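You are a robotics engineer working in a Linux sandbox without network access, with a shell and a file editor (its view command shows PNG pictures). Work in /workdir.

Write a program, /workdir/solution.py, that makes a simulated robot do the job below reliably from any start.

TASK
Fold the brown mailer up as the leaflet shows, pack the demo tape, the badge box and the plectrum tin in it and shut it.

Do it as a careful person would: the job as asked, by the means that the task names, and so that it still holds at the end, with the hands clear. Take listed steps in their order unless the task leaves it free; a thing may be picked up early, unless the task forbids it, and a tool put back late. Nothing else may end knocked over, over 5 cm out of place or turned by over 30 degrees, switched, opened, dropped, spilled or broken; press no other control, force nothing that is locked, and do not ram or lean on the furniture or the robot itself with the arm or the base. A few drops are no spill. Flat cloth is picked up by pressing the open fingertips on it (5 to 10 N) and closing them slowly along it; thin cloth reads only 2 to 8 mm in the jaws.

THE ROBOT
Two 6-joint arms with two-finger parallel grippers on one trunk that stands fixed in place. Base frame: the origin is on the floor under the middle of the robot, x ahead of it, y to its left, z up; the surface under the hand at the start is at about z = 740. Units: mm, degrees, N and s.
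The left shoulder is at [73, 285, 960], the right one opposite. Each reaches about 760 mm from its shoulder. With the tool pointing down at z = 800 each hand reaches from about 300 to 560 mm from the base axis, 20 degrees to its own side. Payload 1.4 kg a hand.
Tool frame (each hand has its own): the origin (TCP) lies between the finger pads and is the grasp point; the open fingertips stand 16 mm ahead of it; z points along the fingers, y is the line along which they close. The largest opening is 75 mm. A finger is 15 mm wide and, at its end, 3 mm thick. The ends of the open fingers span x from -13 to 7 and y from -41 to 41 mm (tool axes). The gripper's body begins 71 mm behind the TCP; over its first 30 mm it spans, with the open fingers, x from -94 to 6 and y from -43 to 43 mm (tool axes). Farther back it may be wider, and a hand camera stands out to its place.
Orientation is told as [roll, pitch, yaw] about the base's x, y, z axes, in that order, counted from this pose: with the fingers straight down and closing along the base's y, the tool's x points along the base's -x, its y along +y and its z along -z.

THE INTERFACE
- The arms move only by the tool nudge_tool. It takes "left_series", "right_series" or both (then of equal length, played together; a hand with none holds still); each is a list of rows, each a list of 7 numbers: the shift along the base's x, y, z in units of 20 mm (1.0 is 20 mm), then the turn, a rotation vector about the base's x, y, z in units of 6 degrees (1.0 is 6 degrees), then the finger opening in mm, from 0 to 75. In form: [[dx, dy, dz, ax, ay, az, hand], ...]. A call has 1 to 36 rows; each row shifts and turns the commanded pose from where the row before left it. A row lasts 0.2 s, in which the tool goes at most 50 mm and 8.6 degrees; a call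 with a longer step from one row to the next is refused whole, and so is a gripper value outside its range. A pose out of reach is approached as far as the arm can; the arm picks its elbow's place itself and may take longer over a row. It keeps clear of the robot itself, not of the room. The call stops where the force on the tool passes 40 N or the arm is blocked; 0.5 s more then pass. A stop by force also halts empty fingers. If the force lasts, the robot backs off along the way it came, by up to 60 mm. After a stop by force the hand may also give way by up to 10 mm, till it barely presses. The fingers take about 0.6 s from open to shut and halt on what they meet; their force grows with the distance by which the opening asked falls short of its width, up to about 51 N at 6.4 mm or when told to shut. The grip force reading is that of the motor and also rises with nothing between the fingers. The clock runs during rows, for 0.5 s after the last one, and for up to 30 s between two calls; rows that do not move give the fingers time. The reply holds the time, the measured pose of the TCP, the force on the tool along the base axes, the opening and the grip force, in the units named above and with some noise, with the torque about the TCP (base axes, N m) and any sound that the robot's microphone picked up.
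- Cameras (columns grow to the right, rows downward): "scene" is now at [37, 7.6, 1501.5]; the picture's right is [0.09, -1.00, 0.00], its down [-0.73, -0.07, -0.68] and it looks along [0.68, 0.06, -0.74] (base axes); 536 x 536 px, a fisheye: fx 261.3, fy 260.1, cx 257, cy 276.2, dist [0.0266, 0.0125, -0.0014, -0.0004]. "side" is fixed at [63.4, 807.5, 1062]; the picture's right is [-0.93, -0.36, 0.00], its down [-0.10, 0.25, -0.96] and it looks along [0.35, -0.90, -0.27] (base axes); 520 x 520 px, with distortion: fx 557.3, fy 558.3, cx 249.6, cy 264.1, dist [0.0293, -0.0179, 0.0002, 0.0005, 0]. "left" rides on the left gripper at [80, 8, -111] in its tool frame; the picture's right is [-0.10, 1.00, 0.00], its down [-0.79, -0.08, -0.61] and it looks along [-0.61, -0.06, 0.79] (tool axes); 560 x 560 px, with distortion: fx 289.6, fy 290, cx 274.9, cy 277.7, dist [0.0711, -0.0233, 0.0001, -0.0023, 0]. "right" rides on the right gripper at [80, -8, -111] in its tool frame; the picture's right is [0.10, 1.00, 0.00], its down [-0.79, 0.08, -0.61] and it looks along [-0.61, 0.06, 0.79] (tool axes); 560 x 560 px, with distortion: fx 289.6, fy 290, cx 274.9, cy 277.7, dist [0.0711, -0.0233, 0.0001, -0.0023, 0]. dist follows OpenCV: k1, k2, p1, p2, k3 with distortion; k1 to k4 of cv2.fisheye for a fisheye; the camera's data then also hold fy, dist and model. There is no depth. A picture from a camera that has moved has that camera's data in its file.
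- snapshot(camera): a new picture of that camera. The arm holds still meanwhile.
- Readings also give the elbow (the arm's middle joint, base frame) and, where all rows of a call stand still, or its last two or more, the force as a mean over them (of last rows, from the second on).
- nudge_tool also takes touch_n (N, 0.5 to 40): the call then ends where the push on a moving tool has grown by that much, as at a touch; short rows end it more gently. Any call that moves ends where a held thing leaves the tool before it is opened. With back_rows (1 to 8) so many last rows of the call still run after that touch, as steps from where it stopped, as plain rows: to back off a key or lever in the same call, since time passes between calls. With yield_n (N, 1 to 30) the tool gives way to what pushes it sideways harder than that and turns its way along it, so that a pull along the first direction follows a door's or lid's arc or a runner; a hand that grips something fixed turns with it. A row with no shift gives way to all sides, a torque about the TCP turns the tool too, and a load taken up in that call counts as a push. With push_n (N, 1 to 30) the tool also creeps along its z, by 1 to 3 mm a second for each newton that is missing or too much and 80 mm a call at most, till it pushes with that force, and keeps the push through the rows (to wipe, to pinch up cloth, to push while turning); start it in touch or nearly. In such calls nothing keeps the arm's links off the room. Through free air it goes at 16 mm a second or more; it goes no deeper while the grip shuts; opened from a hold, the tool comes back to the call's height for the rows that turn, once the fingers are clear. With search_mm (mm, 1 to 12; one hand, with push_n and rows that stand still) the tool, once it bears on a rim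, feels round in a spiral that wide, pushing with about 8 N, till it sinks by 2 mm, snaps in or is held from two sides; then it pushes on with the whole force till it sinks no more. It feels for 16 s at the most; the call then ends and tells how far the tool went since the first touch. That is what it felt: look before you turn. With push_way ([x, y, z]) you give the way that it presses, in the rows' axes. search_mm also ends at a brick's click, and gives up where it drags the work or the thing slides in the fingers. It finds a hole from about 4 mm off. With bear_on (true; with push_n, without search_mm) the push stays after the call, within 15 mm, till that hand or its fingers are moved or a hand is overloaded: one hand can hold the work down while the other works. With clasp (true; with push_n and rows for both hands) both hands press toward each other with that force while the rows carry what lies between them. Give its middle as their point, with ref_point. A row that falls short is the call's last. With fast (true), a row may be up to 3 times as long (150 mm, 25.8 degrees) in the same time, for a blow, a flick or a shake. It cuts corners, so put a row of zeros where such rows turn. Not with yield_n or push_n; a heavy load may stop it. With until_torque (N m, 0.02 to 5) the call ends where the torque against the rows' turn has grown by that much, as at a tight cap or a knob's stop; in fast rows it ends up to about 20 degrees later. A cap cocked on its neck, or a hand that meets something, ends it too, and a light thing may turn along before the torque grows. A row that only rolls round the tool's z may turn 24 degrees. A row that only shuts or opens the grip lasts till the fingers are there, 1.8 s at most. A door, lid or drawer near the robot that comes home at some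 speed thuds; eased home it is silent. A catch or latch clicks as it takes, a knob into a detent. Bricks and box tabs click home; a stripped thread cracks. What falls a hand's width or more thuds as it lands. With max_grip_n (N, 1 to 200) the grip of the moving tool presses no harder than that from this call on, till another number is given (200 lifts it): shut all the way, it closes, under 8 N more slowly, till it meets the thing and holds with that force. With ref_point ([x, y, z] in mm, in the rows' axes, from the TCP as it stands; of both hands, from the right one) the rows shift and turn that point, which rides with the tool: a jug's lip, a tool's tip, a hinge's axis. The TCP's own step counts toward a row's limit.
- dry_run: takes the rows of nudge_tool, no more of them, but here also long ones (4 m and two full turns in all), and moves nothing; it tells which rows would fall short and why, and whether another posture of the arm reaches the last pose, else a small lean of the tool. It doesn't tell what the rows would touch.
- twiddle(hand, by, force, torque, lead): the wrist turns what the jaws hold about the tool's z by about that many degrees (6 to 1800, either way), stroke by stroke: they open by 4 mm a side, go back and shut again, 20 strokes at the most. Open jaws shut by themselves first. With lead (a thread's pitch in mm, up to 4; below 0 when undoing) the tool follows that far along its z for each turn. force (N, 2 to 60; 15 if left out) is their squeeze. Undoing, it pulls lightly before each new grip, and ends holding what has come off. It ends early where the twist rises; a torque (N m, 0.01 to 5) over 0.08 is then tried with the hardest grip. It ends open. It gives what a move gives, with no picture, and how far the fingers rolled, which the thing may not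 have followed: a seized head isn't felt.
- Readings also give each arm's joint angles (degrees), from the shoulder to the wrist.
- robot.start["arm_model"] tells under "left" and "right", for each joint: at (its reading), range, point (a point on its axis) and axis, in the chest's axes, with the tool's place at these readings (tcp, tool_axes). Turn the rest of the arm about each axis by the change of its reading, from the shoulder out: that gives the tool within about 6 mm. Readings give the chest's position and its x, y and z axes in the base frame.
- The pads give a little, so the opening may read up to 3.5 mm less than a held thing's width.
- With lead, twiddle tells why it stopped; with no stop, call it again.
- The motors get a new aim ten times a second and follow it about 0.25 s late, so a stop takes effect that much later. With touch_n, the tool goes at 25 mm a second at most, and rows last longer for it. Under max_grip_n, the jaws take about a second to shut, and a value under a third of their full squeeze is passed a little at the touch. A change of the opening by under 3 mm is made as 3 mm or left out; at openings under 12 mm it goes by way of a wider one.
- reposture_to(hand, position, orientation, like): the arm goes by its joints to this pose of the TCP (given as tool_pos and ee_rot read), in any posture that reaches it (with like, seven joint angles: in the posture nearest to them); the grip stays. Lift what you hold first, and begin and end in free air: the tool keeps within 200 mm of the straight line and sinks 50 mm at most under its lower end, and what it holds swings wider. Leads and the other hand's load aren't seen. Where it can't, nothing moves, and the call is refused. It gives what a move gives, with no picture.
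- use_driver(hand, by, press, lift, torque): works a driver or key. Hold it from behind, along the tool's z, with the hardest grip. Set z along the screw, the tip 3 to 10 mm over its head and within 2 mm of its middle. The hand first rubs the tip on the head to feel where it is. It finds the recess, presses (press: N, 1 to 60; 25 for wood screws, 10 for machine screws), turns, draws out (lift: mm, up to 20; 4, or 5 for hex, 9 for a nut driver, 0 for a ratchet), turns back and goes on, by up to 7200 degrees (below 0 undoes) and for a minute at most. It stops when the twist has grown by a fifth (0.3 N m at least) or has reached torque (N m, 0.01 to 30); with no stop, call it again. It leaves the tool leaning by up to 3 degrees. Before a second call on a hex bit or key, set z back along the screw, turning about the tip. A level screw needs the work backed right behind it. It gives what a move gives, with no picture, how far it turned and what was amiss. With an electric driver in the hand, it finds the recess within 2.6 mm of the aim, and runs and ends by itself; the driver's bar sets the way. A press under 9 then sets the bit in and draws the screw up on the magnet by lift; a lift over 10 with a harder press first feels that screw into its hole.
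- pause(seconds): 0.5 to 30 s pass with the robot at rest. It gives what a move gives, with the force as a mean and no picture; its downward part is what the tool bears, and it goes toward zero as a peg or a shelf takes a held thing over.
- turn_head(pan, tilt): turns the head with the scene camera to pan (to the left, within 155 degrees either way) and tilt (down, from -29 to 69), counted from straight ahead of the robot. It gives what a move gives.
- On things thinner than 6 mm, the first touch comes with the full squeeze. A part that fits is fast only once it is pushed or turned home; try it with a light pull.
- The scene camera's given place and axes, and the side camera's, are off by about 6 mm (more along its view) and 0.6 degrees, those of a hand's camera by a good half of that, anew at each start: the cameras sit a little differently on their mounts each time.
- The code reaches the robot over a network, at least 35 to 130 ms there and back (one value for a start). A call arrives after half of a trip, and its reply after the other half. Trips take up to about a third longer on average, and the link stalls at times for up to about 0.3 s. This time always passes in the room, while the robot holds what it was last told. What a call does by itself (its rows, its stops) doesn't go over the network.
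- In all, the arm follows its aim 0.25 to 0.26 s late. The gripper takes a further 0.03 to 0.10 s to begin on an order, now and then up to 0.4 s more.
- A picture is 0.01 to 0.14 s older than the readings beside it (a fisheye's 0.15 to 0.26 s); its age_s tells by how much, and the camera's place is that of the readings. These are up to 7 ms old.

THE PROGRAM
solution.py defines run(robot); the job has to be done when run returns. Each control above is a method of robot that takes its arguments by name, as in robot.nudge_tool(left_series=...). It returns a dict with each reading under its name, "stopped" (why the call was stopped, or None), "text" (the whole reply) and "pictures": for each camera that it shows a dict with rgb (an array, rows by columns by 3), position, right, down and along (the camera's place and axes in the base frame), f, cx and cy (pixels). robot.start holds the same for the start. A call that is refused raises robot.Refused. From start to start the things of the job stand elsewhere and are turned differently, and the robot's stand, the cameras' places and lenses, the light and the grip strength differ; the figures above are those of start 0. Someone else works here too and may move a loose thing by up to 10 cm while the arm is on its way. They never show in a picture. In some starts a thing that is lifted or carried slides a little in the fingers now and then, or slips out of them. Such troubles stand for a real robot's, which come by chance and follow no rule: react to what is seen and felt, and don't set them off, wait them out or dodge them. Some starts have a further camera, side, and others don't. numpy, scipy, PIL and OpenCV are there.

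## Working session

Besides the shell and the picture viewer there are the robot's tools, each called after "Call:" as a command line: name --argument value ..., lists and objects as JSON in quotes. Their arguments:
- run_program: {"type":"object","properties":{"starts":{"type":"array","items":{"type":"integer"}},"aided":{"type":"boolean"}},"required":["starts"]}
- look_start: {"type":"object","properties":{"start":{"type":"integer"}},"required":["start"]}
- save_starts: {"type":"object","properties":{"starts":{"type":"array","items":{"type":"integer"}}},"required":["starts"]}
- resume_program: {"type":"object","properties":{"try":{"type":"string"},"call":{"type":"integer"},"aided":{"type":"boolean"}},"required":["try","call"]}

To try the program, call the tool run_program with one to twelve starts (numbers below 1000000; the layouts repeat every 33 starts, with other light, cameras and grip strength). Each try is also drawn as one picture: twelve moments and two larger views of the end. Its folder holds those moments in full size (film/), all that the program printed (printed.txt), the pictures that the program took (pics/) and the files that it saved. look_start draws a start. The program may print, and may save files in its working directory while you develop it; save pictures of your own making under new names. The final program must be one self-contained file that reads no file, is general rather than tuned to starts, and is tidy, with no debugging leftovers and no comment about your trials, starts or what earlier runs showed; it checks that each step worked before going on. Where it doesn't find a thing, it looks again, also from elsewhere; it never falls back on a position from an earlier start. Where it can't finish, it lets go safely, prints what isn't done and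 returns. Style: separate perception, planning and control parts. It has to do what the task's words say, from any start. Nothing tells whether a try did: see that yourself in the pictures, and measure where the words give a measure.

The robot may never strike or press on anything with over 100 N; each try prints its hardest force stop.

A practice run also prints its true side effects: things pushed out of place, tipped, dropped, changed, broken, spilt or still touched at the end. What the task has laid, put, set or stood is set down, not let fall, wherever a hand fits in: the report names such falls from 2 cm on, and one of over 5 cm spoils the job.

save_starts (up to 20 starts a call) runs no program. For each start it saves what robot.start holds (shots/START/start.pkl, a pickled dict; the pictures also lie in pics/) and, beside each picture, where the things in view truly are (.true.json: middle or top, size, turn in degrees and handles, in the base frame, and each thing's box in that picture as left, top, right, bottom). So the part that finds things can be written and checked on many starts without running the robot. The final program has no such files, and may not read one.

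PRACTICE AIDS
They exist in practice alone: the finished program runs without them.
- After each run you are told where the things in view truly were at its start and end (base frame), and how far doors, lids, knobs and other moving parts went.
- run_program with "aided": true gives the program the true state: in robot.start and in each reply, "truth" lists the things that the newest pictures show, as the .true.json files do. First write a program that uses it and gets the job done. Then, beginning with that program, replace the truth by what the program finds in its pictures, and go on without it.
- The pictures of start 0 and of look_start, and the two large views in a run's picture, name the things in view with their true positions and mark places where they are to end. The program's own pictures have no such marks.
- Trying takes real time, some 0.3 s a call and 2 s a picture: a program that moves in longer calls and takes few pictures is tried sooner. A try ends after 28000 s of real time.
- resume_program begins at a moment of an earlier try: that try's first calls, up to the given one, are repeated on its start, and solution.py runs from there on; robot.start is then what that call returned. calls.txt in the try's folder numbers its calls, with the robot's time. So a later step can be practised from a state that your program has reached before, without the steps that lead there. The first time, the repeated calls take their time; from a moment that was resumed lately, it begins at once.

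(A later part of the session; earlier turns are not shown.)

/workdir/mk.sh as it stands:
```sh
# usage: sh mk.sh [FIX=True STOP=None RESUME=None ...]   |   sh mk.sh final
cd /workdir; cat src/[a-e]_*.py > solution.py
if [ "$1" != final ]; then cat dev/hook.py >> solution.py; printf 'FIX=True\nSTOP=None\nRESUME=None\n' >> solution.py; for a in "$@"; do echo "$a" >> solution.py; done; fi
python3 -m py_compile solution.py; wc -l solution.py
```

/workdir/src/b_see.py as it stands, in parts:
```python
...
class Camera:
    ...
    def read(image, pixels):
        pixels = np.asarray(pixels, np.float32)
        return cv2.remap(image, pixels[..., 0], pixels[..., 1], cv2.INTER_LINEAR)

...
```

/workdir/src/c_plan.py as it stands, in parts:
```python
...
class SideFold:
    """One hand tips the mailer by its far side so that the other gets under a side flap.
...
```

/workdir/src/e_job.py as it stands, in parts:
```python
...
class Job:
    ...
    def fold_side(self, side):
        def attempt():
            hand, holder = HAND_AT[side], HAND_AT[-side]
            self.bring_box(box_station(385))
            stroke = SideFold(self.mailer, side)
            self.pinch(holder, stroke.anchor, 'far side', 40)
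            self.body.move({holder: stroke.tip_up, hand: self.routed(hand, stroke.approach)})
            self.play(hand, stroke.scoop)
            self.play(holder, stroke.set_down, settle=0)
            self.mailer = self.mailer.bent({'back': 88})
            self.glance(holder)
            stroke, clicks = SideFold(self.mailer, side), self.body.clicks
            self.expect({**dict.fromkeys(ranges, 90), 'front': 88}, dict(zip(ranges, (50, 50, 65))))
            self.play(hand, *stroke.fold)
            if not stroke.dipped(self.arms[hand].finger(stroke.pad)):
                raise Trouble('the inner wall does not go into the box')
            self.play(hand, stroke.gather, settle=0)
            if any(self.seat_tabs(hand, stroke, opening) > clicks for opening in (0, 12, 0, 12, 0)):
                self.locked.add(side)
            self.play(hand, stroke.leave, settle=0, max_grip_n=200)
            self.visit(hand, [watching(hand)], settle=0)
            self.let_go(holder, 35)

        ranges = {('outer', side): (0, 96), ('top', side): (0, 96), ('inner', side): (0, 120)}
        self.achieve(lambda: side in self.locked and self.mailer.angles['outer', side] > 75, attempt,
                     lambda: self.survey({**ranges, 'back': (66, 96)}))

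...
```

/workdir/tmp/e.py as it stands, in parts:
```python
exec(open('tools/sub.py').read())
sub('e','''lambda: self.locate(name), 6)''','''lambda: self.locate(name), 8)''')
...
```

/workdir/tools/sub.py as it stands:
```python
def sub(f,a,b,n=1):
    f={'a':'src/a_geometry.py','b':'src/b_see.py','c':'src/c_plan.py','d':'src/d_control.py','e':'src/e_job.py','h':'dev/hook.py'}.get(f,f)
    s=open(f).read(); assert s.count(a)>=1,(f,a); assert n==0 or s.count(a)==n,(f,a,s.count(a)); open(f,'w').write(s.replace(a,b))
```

View /workdir/runs/103_start49/film.png

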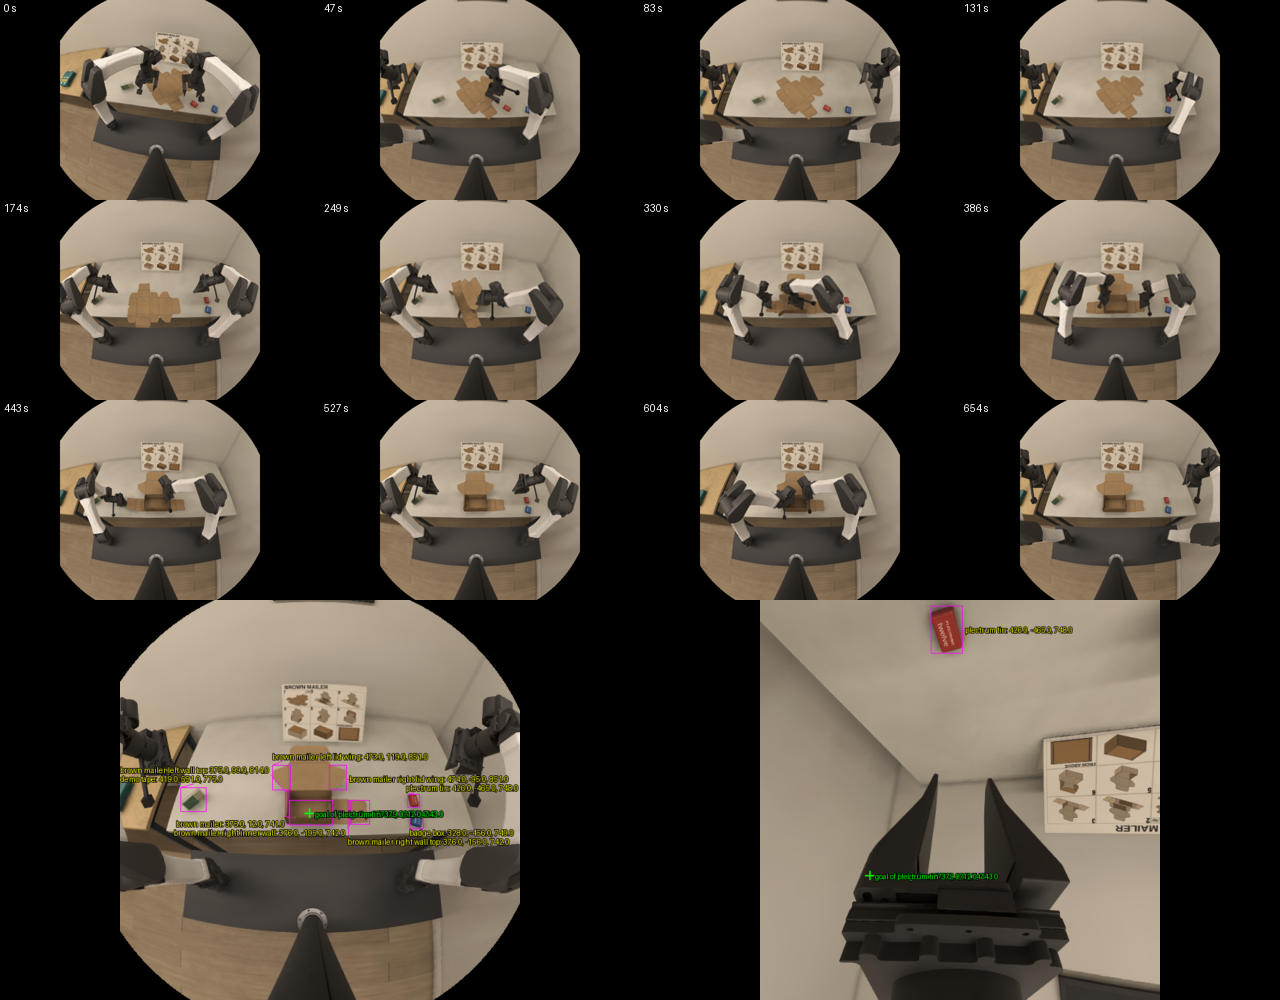

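```bash
cd /workdir; grep -n "^24[0-5]" runs/103_start49/calls.txt | cut -c1-900; cat src/d_control.py; grep -n "^class SideFold" -A72 src/c_plan.py
```

```text
240:240 447.6 s nudge_tool
241:241 450.7 s nudge_tool
242:242 451.9 s nudge_tool
243:243 453.1 s nudge_tool
244:244 455.9 s nudge_tool
245:245 458.6 s nudge_tool


# ======================================================================================
# Control: from ways to rows of commands, and from replies to poses and pictures
# ======================================================================================


class Trouble(Exception):
    """Something did not go as planned."""


@dataclass
class Aim:
    """What an arm is asked for in one row. p and R are the true pose of the TCP, q the readings that give it."""
    p: np.ndarray
    R: np.ndarray
    q: np.ndarray
    flanks: np.ndarray
    opening: float
    load: np.ndarray
    command: tuple


def finger_point(pad, opening):
    return TIP + (0, pad * opening / 2, 0)


class Arm:
    """One arm. Its joints are soft and sticky, so its commands lead the aim by what friction and load take up."""
    FRICTION = vec(0.23, 0.74, 0.5, 0.36, 0.46, 0.36)
    STIFFNESS = vec(85, 85, 85, 11, 11, 11)

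    def __init__(self, hand, start):
        self.hand, self.in_step = hand, True
        self.read(start)
        camera, (p, R) = Camera(start['pictures'][hand]), self.pose
        self.mount, self.axes = (camera.pos - p) @ R, R.T @ camera.R
        self.aim = Aim(p, R, self.q, np.zeros(6), self.width, np.zeros(6), self.pose)
        self.rebase()

    @property
    def errors(self):
        return ARM_ERRORS[self.hand]

    def read(self, reply):
        turn = Rotation.from_euler('xyz', reply[self.hand + '_ee_rot'], degrees=True).as_matrix()
        self.pose = vec(*reply[self.hand + '_tool_pos']), turn @ TOOL_DOWN
        self.q = inverse(self.hand, *self.pose)
        self.width, self.joints = reply[self.hand + '_width'], list(reply[self.hand + '_joint angles'])

    def rebase(self):
        """Take the pose that the arm stands in as its aim, with no load."""
        p, R = self.errors.true_pose(self.q, self.aim.flanks)
        self.aim = replace(self.aim, p=p, R=R, q=self.q, load=np.zeros(6))

    def fell_short(self):
        """The robot's command has stayed behind ours by about as much as the arm has."""
        (p, R), (aimed_p, aimed_R), command = self.pose, forward(self.hand, self.aim.q), self.aim.command
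        self.aim = replace(self.aim, command=(command[0] + p - aimed_p, R @ aimed_R.T @ command[1]))
        self.in_step = False

    def finger(self, pad=0):
        """Where the fingertips, or one of them, truly are."""
        p, R = self.errors.true_pose(self.q, self.aim.flanks)
        return p + R @ finger_point(pad, self.width)

    def here(self):
        return Way(self.aim.p + self.aim.R @ TIP, self.aim.R, self.aim.opening)

    def balls(self):
        balls = arm_balls(self.hand, self.q, self.width)
        balls[:, :3] += self.errors.true_pose(self.q, self.aim.flanks)[0] - self.pose[0]
        return balls

    def shot(self, camera):
        R = camera.R @ self.axes.T
        q = inverse(self.hand, camera.pos - R @ self.mount, R)
        return Shot(self.hand, camera, q, self.aim.flanks, self.mount, self.axes)

    def plan(self, ways):
        """The aims of the rows that lead through these ways."""
        aims, lead = [self.aim], np.zeros(6)
        for way in ways:
            first = aims[-1]
            last_opening = first.opening if way.opening is None else way.opening
            lever = ZERO if way.at is None else way.at - way.p
            last_load = np.r_[way.force, way.torque + np.cross(lever, way.force) / 1000]
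            start, turn = first.p + first.R @ finger_point(way.pad, first.opening), rotvec_of(way.R @ first.R.T)
            count = way.rows or 1 + int(max(np.linalg.norm(way.p - start) / way.step, np.linalg.norm(turn) / 7.5))
            for share in np.arange(1, count + 1) / count:
                opening = first.opening + share * (last_opening - first.opening) if way.pad else last_opening
                point, R = finger_point(way.pad, opening), rotation(share * turn) @ first.R
                p, load = start + share * (way.p - start) - R @ point, first.load + share * (last_load - first.load)
                motion = (self.errors.readings_for(p, R, aims[-1].flanks) - aims[-1].q) / 0.15
                flanks, lead = np.clip(aims[-1].flanks + motion, -1, 1), np.clip(lead + motion, -1, 1)
                q = self.errors.readings_for(p, R, flanks)
                give = np.degrees(joint_torques(self.hand, q, load[:3], load[3:], point) / self.STIFFNESS)
                command = np.clip(q + self.FRICTION * lead + give, JOINT_RANGE[:, 0] + 1.5, JOINT_RANGE[:, 1] - 1.5)
                reached = self.errors.true_pose(np.clip(q, *JOINT_RANGE.T), flanks)[0]
                if np.linalg.norm(reached - p) > 15:
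                    raise Trouble(f'the {self.hand} hand does not reach {np.round(p)}')
                aims.append(Aim(p, R, q, flanks, opening, load, forward(self.hand, command)))
        return aims[1:]

    def in_short_steps(self, aims):
        """These aims with more put between, so that no row is longer than the robot takes."""
        steps, (p, R) = [], self.aim.command
        for aim in aims:
            shift, turn = aim.command[0] - p, rotvec_of(aim.command[1] @ R.T)
            count = 1 + int(max(np.linalg.norm(shift) / 49.5, np.linalg.norm(turn) / 8.55))
            steps += [replace(aim, command=(p + shift * k / count, rotation(turn * k / count) @ R))
                      for k in range(1, count + 1)]
            p, R = aim.command
        return steps

    def rows(self, aims):
        commands = [self.aim.command] + [aim.command for aim in aims]
        return [np.r_[(p - before) / 20, rotvec_of(R @ turned.T) / 6, np.clip(aim.opening, 0, 75)].tolist()
                for (before, turned), (p, R), aim in zip(commands, commands[1:], aims)]


class Body:
    """The robot: both arms, the head's camera and the microphone."""
    MOST_ROWS = 36

    def __init__(self, robot):
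        self.robot = robot
        self.arms = {hand: Arm(hand, robot.start) for hand in SIDE}
        self.head_pose, self.table_edge, self.tints, self.clicks = None, 0, {}, 0

    def call(self, control, **arguments):
        try:
            reply = getattr(self.robot, control)(**arguments)
        except self.robot.Refused as refusal:
            raise Trouble(f'{control} was refused: {refusal}') from None
        self.clicks += reply['text'].count('click')
        if 'left_tool_pos' in reply:
            for arm in self.arms.values():
                arm.read(reply)
        return reply

    def move(self, ways, settle=1, carrying=False, **options):
        """Play the ways of one hand or both, and stand for some rows at the end.

        Card that shifts in the jaws halts a call as if it had left them; unless a thing is carried, the move goes on.
        """
        todo = {hand: self.arms[hand].plan(series) for hand, series in ways.items()}
        for _ in range(20):
            todo = {hand: self.arms[hand].in_short_steps(aims) for hand, aims in todo.items()}
            length, settle = max(map(len, todo.values())) + settle, 0
            todo = {hand: aims + aims[-1:] * (length - len(aims)) for hand, aims in todo.items()}
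            series = {hand + '_series': self.arms[hand].rows(aims[:self.MOST_ROWS]) for hand, aims in todo.items()}
            resting = {hand: arm.pose for hand, arm in self.arms.items() if hand not in todo}
            reply = self.call('nudge_tool', **series, **options)
            stopped, short = reply['stopped'], re.search(r'out of reach.*?short by ([\d.]+)', reply['text'])
            row = re.search(r'row (\d+)', stopped or (short[0] if short else ''))
            played = min(int(row[1]) if row else self.MOST_ROWS, length)
            for hand, aims in todo.items():
                self.arms[hand].aim = aims[played - 1]
            todo = {hand: aims[played:] for hand, aims in todo.items()}
            if stopped:
                todo = {hand: todo.get(hand) or [arm.aim] for hand, arm in self.arms.items()}
                for hand, arm in self.arms.items():
                    arm.aim, arm.in_step = replace(arm.aim, command=resting.get(hand, arm.pose)), False
                if carrying or 'held thing' not in stopped:
                    break
                continue
            for hand in todo if short else ():
                self.arms[hand].fell_short()
            if short and float(short[1]) > 20:
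                break
            if played == length:
                return
        for arm in self.arms.values():
            arm.rebase()
        raise Trouble(stopped or 'a pose is out of reach')

    def get_in_step(self):
        """Rows are steps, and a stop leaves the robot's command some mm off ours. In free air it can be set anew."""
        for hand, arm in self.arms.items():
            if arm.in_step:
                continue
            p, R = arm.aim.command
            angles = Rotation.from_matrix(R @ TOOL_DOWN.T).as_euler('xyz', degrees=True).tolist()
            with suppress(Trouble):
                reply = self.call('reposture_to', hand=hand, position=p.tolist(), orientation=angles, like=arm.joints)
                arm.in_step = not reply['stopped']

    def wait(self, seconds):
        self.call('pause', seconds=seconds)

    def camera(self, name):
        """A new picture, at the pose that the robot gives for its camera."""
        return Camera(self.call('snapshot', camera=name)['pictures'][name], self.tints.get(name))

    def view(self, name):
        """A new picture, at its camera's true pose and with the arms and the floor masked."""
        camera = self.camera(name)
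        if name in self.arms:
            camera = camera.posed(*self.arms[name].errors.camera_pose(self.arms[name].shot(camera)))
        elif self.head_pose:
            camera = camera.posed(*self.head_pose)
        for arm in self.arms.values():
            camera.hide(arm.balls())
        camera.hide_floor(self.table_edge)
        return camera
417:class SideFold:
418-    """One hand tips the mailer by its far side so that the other gets under a side flap.
419-
420-    That hand rolls the flap over the ears, takes the doubled wall between its fingers and pushes its tabs home.
421-    A tight grip brings them over their slots, but they only go in once it has eased.
422-    The first hand keeps the back wall just short of upright: leaning in, it would bar the flap's way.
423-    """
424-
425-    def __init__(self, mailer, side):
426-        self.mailer, self.side = mailer, side
427-        self.anchor = self.far_side(mailer)
428-        upright = mailer.bent({'back': 88})
429-        self.tip_up = [self.far_side(upright).but(force=-5 * UP, rows=5),
430-                       self.far_side(upright.tipped(('outer', -side), 9)).but(
431-                           force=-2 * UP, torque=0.1 * mailer.way('base', 0, -side), rows=4)]
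432-        self.set_down = [self.far_side(upright).but(rows=4),
433-                         self.far_side(upright).but(force=-12 * UP, at=mailer.at('base', -87 * side, 52), rows=5)]
434-        self.approach = [self.under(275, 80, opening=0)]
435-        self.scoop = [self.under(262, 22), self.under(255, 14, step=8), self.under(217, 14, step=15)]
436-        push, roll, astride = self.push, self.roll, self.astride
437-        self.pad = pad_toward(side_tool(mailer, side, 0, 18), mailer.way('base', -side, 0))
438-        self.fold = [[push(20, 12, 55, 0.5, -5, 18), push(42, 15, 50, 1, 5, 25), push(66, 16, 38, 1.2, 15, 35),
439-                      push(85, 22, 25, 1.2, opening=56, pad=self.pad, rows=6)],
440-                     [push(89, 48, 16, 1.5, pad=self.pad), push(89, 70, 10, 2.5, pad=self.pad)],
441-                     [roll(3, 42, 6, 4), roll(20, 42, 3, 1), roll(40, 44), roll(58, 50)]]
442-        if mailer.angles['top', side] + mailer.angles['inner', side] > 50:
443-            self.take_curled(mailer.angles['outer', side])
444-        self.gather, self.squeeze = [astride(24, 26, 1)], [astride(34, 0)]
445-        self.leave = [astride(17, 0), astride(18, 30), astride(95, 30, rows=None)]
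446-
447-    def ease(self, opening):
448-        return [self.astride(28, opening, rows=2)]
449-
450-    def push_home(self, opening):
451-        return [self.astride(18, opening, 12)], [self.astride(17, opening, 24)]
452-
453-    def take_curled(self, outer):
454-        """A flap that has been rolled and has sprung back is taken between the open fingers and stood up."""
455-        def behind(angle, height, gap=0, force=0):
456-            shape, wall = self.mailer.bent({('outer', self.side): angle}), ('outer', self.side)
457-            return Way(shape.at(wall, (90.5 + height) * self.side, 22, -CARD / 2 - gap),
458-                       side_tool(shape, self.side, 90 - angle, 45), 75, force * shape.way(wall, 0, 0, 1),
459-                       pad=-self.pad, step=10)
460-
461-        self.tip_up, self.approach, self.scoop = self.tip_up[:1], [behind(outer, 130, 10)], [behind(outer, 64, 10)]
462-        self.fold = [[behind(angle, 60, 0, 2) for angle in np.linspace(outer, 89, 4)], self.fold[-1][1:]]
463-
464-    def far_side(self, mailer):
465-        s = -self.side
466-        if mailer.angles['inner', s] > 60:
467-            return Way(mailer.at('base', 87.3 * s, -5, 42), side_tool(mailer, s, 0, 20))
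468-        c, n = cos_sin(28)
469-        return Way(*mailer.bent({('back ear', s): 90}).pinch(('back ear', s), (117 * s, 105), (s * n, c), (s, 0)))
470-
471-    def under(self, x, height, **how):
472-        return Way(self.mailer.at('base', x * self.side, -5, height), side_tool(self.mailer, self.side, 55, 18), **how)
473-
474-    def push(self, outer, curl, outward, force, y=22, frontward=45, **how):
475-        """A finger on the inner wall; curl is the sum of the angles of the two creases above the outer wall."""
476-        s, top = self.side, min(0.7 * curl, 70)
477-        shape = self.mailer.bent({('outer', s): outer, ('top', s): top, ('inner', s): curl - top})
478-        return Way(shape.at(('inner', s), 215.5 * s, y, -CARD), side_tool(shape, s, outward, frontward),
479-                   force=force * shape.way(('inner', s), 0, 0, 1), **how)
480-
481-    def roll(self, dip, radius, outward=0, gap=0):
482-        """One finger on the inner wall as it dips into the box, the other behind the outer wall."""
483-        c, n = cos_sin(dip)
484-        x = 84.5 - radius * c - CARD / 2 * n
485-        return Way(self.mailer.at('base', x * self.side, 22, 76 - radius * n + CARD / 2 * c),
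486-                   side_tool(self.mailer, self.side, outward, 45), 92 + gap - x, -3 * c * UP, pad=self.pad, rows=3)
487-
488-    def dipped(self, pad):
489-        """Whether the finger on the inner wall, which now is at this place, has got into the box."""
```

```bash
cd /workdir; cat dev/hook.py; grep -h "40 N\|passed its limit" runs/{9,10}[0-9]_start*/log.txt | grep -v Starting | cut -c1-200 | head -30
```

```text
# ---------------------------------------------------------------- development hook
import pickle,builtins,time,glob,inspect,traceback,types
np.set_printoptions(precision=1,suppress=True,linewidth=200)
_LOG=open('log.txt','w')
def print(*a,**k): builtins.print(*a,**k,file=_LOG,flush=True)
NAMES={'front':'front wall','back':'back wall','lid':'lid','flap':'tuck flap'}
for s_,n_ in ((1,'right'),(-1,'left')):
    for k_,v_ in {'front ear':'front ear','back ear':'back ear','outer':'outer wall','top':'wall top','inner':'inner wall','wing':'lid wing'}.items(): NAMES[k_,s_]=n_+' '+v_
def short(k): return k if isinstance(k,str) else k[0].replace('front ','f').replace('back ','b')+'+-'[k[1]<0]
I=lambda v:'('+','.join('%.0f'%x for x in v)+')'
FINE=False
H=types.SimpleNamespace(n=0,T={},seen=set(),off=np.zeros(3),shown={},clock=0,looks=[],states=[],job=None,text='',t0=time.time(),used=[])
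def truth():
    t=H.T['brown mailer']; m=Mailer(t['centre'][0]+H.off[0],t['centre'][1]+H.off[1],t['yaw']+H.off[2],{k:H.T[n]['now'] for k,n in NAMES.items() if n in H.T})
    if t['tilt']>15: m=m.bent({'base':-t['tilt']}); m=m.placed(*(2*m.pos-m.at('base',0,0))[:2],m.yaw)
    return m
def changes():
    if not H.T: return ''
    m=truth(); t=H.T['brown mailer']; a={short(k):round(v,1) if FINE and k in ('back','front') else round(v) for k,v in m.angles.items()}
    a['@']='%d,%d,%d'%(*t['centre'][:2],t['yaw'])+(' T%d'%t['tilt'] if t['tilt'] else '')
    for n in SIZES:
        if n in H.T: u=H.T[n]; a[n[:3]]='%d,%d,%d,%d'%(*u['centre'],u['yaw'])+(',T%d'%u['tilt'] if u['tilt'] else '')
    old,H.shown=H.shown,a
    return ' '.join(f'{k}={v}' for k,v in a.items() if old.get(k,0)!=v)
def caller():
    fs=[f for f in inspect.stack(0) if isinstance(f.frame.f_locals.get('self'),Job) and f.function not in ('play','visit','bear_down','<lambda>','<dictcomp>')]
    if not fs: return ''
    src=SRC[fs[0].lineno-1]; k=re.findall(r'(?:stroke|plan|hold)\.(?!hand)(\w+)',src)
    return k[-1] if k else fs[0].function
try: SRC=open(__file__).read().split('\n')
except Exception: SRC=['']*5000
_call=Body.call
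def call(self,control,**kw):
    r=_call(self,control,**kw); H.n+=1; H.clock=r.get('clock',H.clock)
    for t in r.get('truth',[]): H.T[t['name'].replace('brown mailer ','')]=t
    H.text+=' '.join(l[-100:] for l in r['text'].split('\n') if 'reach' in l or 'heard' in l)+(' <%s>'%r['stopped'][:110] if r['stopped'] else '')
    if 'left_force' in r: H.r=r
    return r
Body.call=call
_move=Body.move
def move(self,ways,*a,**kw):
    H.text=''
    try: _move(self,ways,*a,**kw)
    finally:
        c=caller(); ch=changes()
        big=any(np.linalg.norm(self.arms[h].finger(w[-1].pad)-w[-1].p)>4.5 for h,w in ways.items()) and H.job.body.head_pose
        if c!='pose_both' and H.job.body.head_pose or ch or H.text or big:
            m=truth() if H.T else H.job.mailer or Mailer(0,0,0); out=[]
            for h,w in ways.items():
                arm=self.arms[h]; p=arm.finger(w[-1].pad); R=arm.errors.true_pose(arm.q,arm.aim.flanks)[1]
                out.append(f"{h[0]}{I(m.local(p))} F{I(H.r[h+'_force']@m.R)} e{I((p-w[-1].p)@m.R)} r{I(rotvec_of(R@w[-1].R.T)@m.R)} w{arm.width:.1f}")
            print(H.n,c,*(out if c!='pose_both' or big else []),ch,H.text)
Body.move=move
_view=Body.view
def view(self,name):
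    cam=_view(self,name); cam.meta=dict(n=H.n,name=name,pos=cam.pos,R=cam.R,tint=cam.tint,balls=np.vstack([a.balls() for a in self.arms.values()])); return cam
Body.view=view
plain=lambda m:(*m.pos[:2],m.yaw,dict(m.angles))
def keep(**k):
    H.looks.append(k); pickle.dump(H.looks,open('looks.pkl','wb'))
_read=read_mailer
def read_mailer(guesses,cameras,ranges,*a,**kw):
    t0=time.process_time(); fit=_read(guesses,cameras,ranges,*a,**kw); f=fit.mailer; c=caller(); line=f'{H.n} {c.upper()} {fit.matched}/{fit.expected}={fit.share:.2f} {time.process_time()-t0:.1f}s'
    if not H.T:
        keep(kind=c,guesses=[plain(g) for g in guesses],ranges=ranges,cams=[k.meta for k in cameras],truth=None,got=plain(f))
        print(line,I((*f.pos[:2],f.yaw)),*[f'{short(k)}={f.angles[k]:.0f}' for k in ranges]); return fit
    m=truth(); d=(f.pos-m.pos)[:2]; dy=wrap(f.yaw-m.yaw); da={k:f.angles[k]-m.angles[k] for k in PANELS}
    keep(kind=c,guesses=[plain(g) for g in guesses],ranges=ranges,cams=[k.meta for k in cameras],truth=plain(m),got=plain(f))
    bad=np.linalg.norm(d)>7 or abs(dy)>4 or fit.share<FAIR_FIT or any(abs(da[k])>14 for k in ranges if k[0] not in ('top','inner'))
    print(line,'d',I((*d,dy)),*[f'{short(k)}{v:+.0f}' for k,v in da.items() if k in ranges or abs(v)>6],'FIX'*bool(bad and FIX)+'BAD'*bool(bad and not FIX),changes())
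    if bad and FIX: fit=Fit(m,fit.cameras,fit.information,100,100)
    return fit
_find=find_item
def find_item(cam,name,near=None,**kw):
    it=_find(cam,name,near,**kw); t=H.T.get(name); keep(kind='item',name=name,cams=[cam.meta],truth=t,off=H.off,near=near)
    if t:
        true=Item(name,vec(t['centre'][0]+H.off[0],t['centre'][1]+H.off[1],TABLE),t['yaw'])
        print(H.n,'ITEM',name,cam.meta['name'],'none' if it is None else I((*(it.foot-true.foot)[:2],wrap(it.yaw-true.yaw,360 if name==TAPE else 180))),changes())
        if it is None and FIX and near is not None and not t['tilt']: it=true; print('FIX')
    else: print(H.n,'ITEM',name,cam.meta['name'],'none' if it is None else I((*it.foot[:2],it.yaw)))
    return it
_inbox=seen_in_box
def seen_in_box(cam,name,box):
    s=_inbox(cam,name,box); t=H.T.get(name); keep(kind='inbox',name=name,cams=[cam.meta],truth=t,off=H.off,box=plain(box))
    if t:
        m=truth(); l=m.local(vec(*t['centre'])+(*H.off[:2],0)); inside=bool((abs(l[:2])<(84,55)).all()); print(H.n,'INBOX',name,s,I(l),round(wrap(t['yaw']-m.yaw,180)),t['tilt'],'FIX'*(s!=inside and FIX))
        if FIX: s=inside
    else: print(H.n,'INBOX',name,s)
    return s
_cal=calibrate
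def calibrate(blank,shots):
    e,b,c=_cal(blank,shots)
    if H.T: H.off=np.zeros(3); m=truth(); H.off=vec(*(b.pos-m.pos)[:2],0)
    print(H.n,'CAL',c,H.off,*[f"{h} {x.terms['zero']} {x.terms['shift']}" for h,x in e.items()]); return e,b,c
def freeze(job,i):
    arms={h:dict(change=np.concatenate(list(a.errors.terms.values()))-ArmErrors.TYPICAL,aim=dict(vars(a.aim)),rest={k:getattr(a,k) for k in ('mount','axes','pose','q','width','in_step')}) for h,a in job.arms.items()}
    H.states.append(dict(n=H.n,clock=H.clock,step=job.steps()[i][0],mailer=job.mailer and plain(job.mailer),items={n:(t.foot,t.yaw) for n,t in job.items.items()},side=job.side,locked=set(job.locked),head=job.body.head_pose,edge=job.body.table_edge,tints=dict(job.body.tints),arms=arms,T=dict(H.T),off=H.off))
    pickle.dump(H.states,open('steps.pkl','wb'))
def thaw(robot):
    real=robot.start; job=Job(types.SimpleNamespace(start=pickle.load(open('/workdir/shots/0/start.pkl','rb')))); job.body.robot=robot
    f,S=min(((f,s) for f in sorted(glob.glob('/workdir/runs/'+RESUME+'*/steps.pkl')) for s in pickle.load(open(f,'rb'))),key=lambda k:abs(k[1]['clock']-real['clock'])+sum(np.linalg.norm(k[1]['arms'][h]['rest']['pose'][0]-real[h+'_tool_pos']) for h in SIDE))
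    job.mailer=Mailer(*S['mailer']); job.items={n:Item(n,*t) for n,t in S['items'].items()}; job.side=S['side']; job.locked=S['locked']; job.body.head_pose=S['head']; job.body.table_edge=S.get('edge',0); job.body.tints=S['tints']
    for h,a in job.arms.items(): d=S['arms'][h]; ARM_ERRORS[h]=ArmErrors(h,d['change']); a.aim=Aim(**d['aim']); vars(a).update(d['rest'])
    H.n,H.T,H.off=S['n'],S['T'],S['off']; print('resumed',f,S['step']); return job,[n for n,_ in job.steps()].index(S['step'])
def run(robot):
    job,first=thaw(robot) if robot.start.get('clock',1)>0 else (Job(robot),0); H.job=job
    try:
        for i,(name,step) in enumerate(job.steps()):
            if i<first: continue
            freeze(job,i); print(f'== {H.n} {name} sim {H.clock:.0f} real {time.time()-H.t0:.0f}'+f' edge {job.body.table_edge}'*(i==1))
            if name==STOP: break
            step()
        else: print('ALL DONE')
    except Trouble as e: print('GIVING UP',name,e)
    except Exception: print('CRASH',traceback.format_exc())
    job.stand_clear(); job.body.view('scene'); H.shown={}; print('END',changes(),f'sim {H.clock:.0f} real {time.time()-H.t0:.0f}')
112 shove l(-35,142,2) F(0,1,1) e(-7,-0,1) r(-0,1,0) w0.0 r(224,62,0) F(0,-0,-0) e(-5,2,-1) r(0,1,0) w0.0 flap=0 @=353,-56,-46  <stopped in row 5 (right hand): the force on the tool passed its limit a
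98 shove l(-256,36,-1) F(-0,1,1) e(24,-10,-2) r(-3,0,-3) w0.0 r(-3,255,2) F(2,-1,-0) e(0,29,1) r(2,3,-3) w0.0 @=333,-14,-125  <stopped in row 5 (left hand): the force on the tool passed its limit at 4
252 squeeze l(-89,21,33) F(-1,-1,-1) e(0,0,-1) r(0,0,1) w8.4 back=87 bear+=91 outer+=0 top-=69 inner-=111 @=383,-4,-90  <stopped in row 4 (right hand): the force on the tool passed its limit at 40 N (
163 shove l(66,-90,4) F(1,-1,1) e(-17,5,2) r(-0,-0,-2) w0.0 r(-198,-5,5) F(-0,-2,1) e(-14,30,4) r(3,-1,-3) w0.0 @=366,2,131  <stopped in row 3 (left hand): the force on the tool passed its limit at 40
243 squeeze l(-88,22,32) F(-1,-1,-0) e(1,1,-2) r(0,-0,1) w8.4 bear+=91 outer+=1 top-=72 inner-=108 @=382,2,-89  <stopped in row 4 (right hand): the force on the tool passed its limit at 40 N (the readgrep: runs/9[0-9]_start*/log.txt: No such file or directory
```

```bash
cd /workdir; python3 - <<'E'
exec(open('tools/sub.py').read())
sub('e',"""            stroke, clicks = SideFold(self.mailer, side), self.body.clicks
""","""            stroke = SideFold(self.mailer, side)
""")
sub('e',"""        ranges = {('outer', side): (0, 96), ('top', side): (0, 96), ('inner', side): (0, 120)}
""","""        clicks = self.body.clicks
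        ranges = {('outer', side): (0, 96), ('top', side): (0, 96), ('inner', side): (0, 120)}
""")
E
grep -h "heard" runs/{09,10}[0-9]_start*/log.txt | sed -E 's/^[0-9]+ (\w+) .*(heard[^<]*).*/\1 \2/' | sort | uniq -c | sort -rn | head -30;  grep -h -B1 -A3 "heard: click$\|heard: click *$" runs/{09,10}[0-9]_start*/log.txt | cut -c1-170 | head -40
```

```text
     88 push_home heard: click, click
      2 carry heard: thud 
      1 slacken heard: click, click
      1 scoop heard: click, click
```

```bash
cd /workdir; sh mk.sh FIX=False
```

```text
2482 solution.py
```

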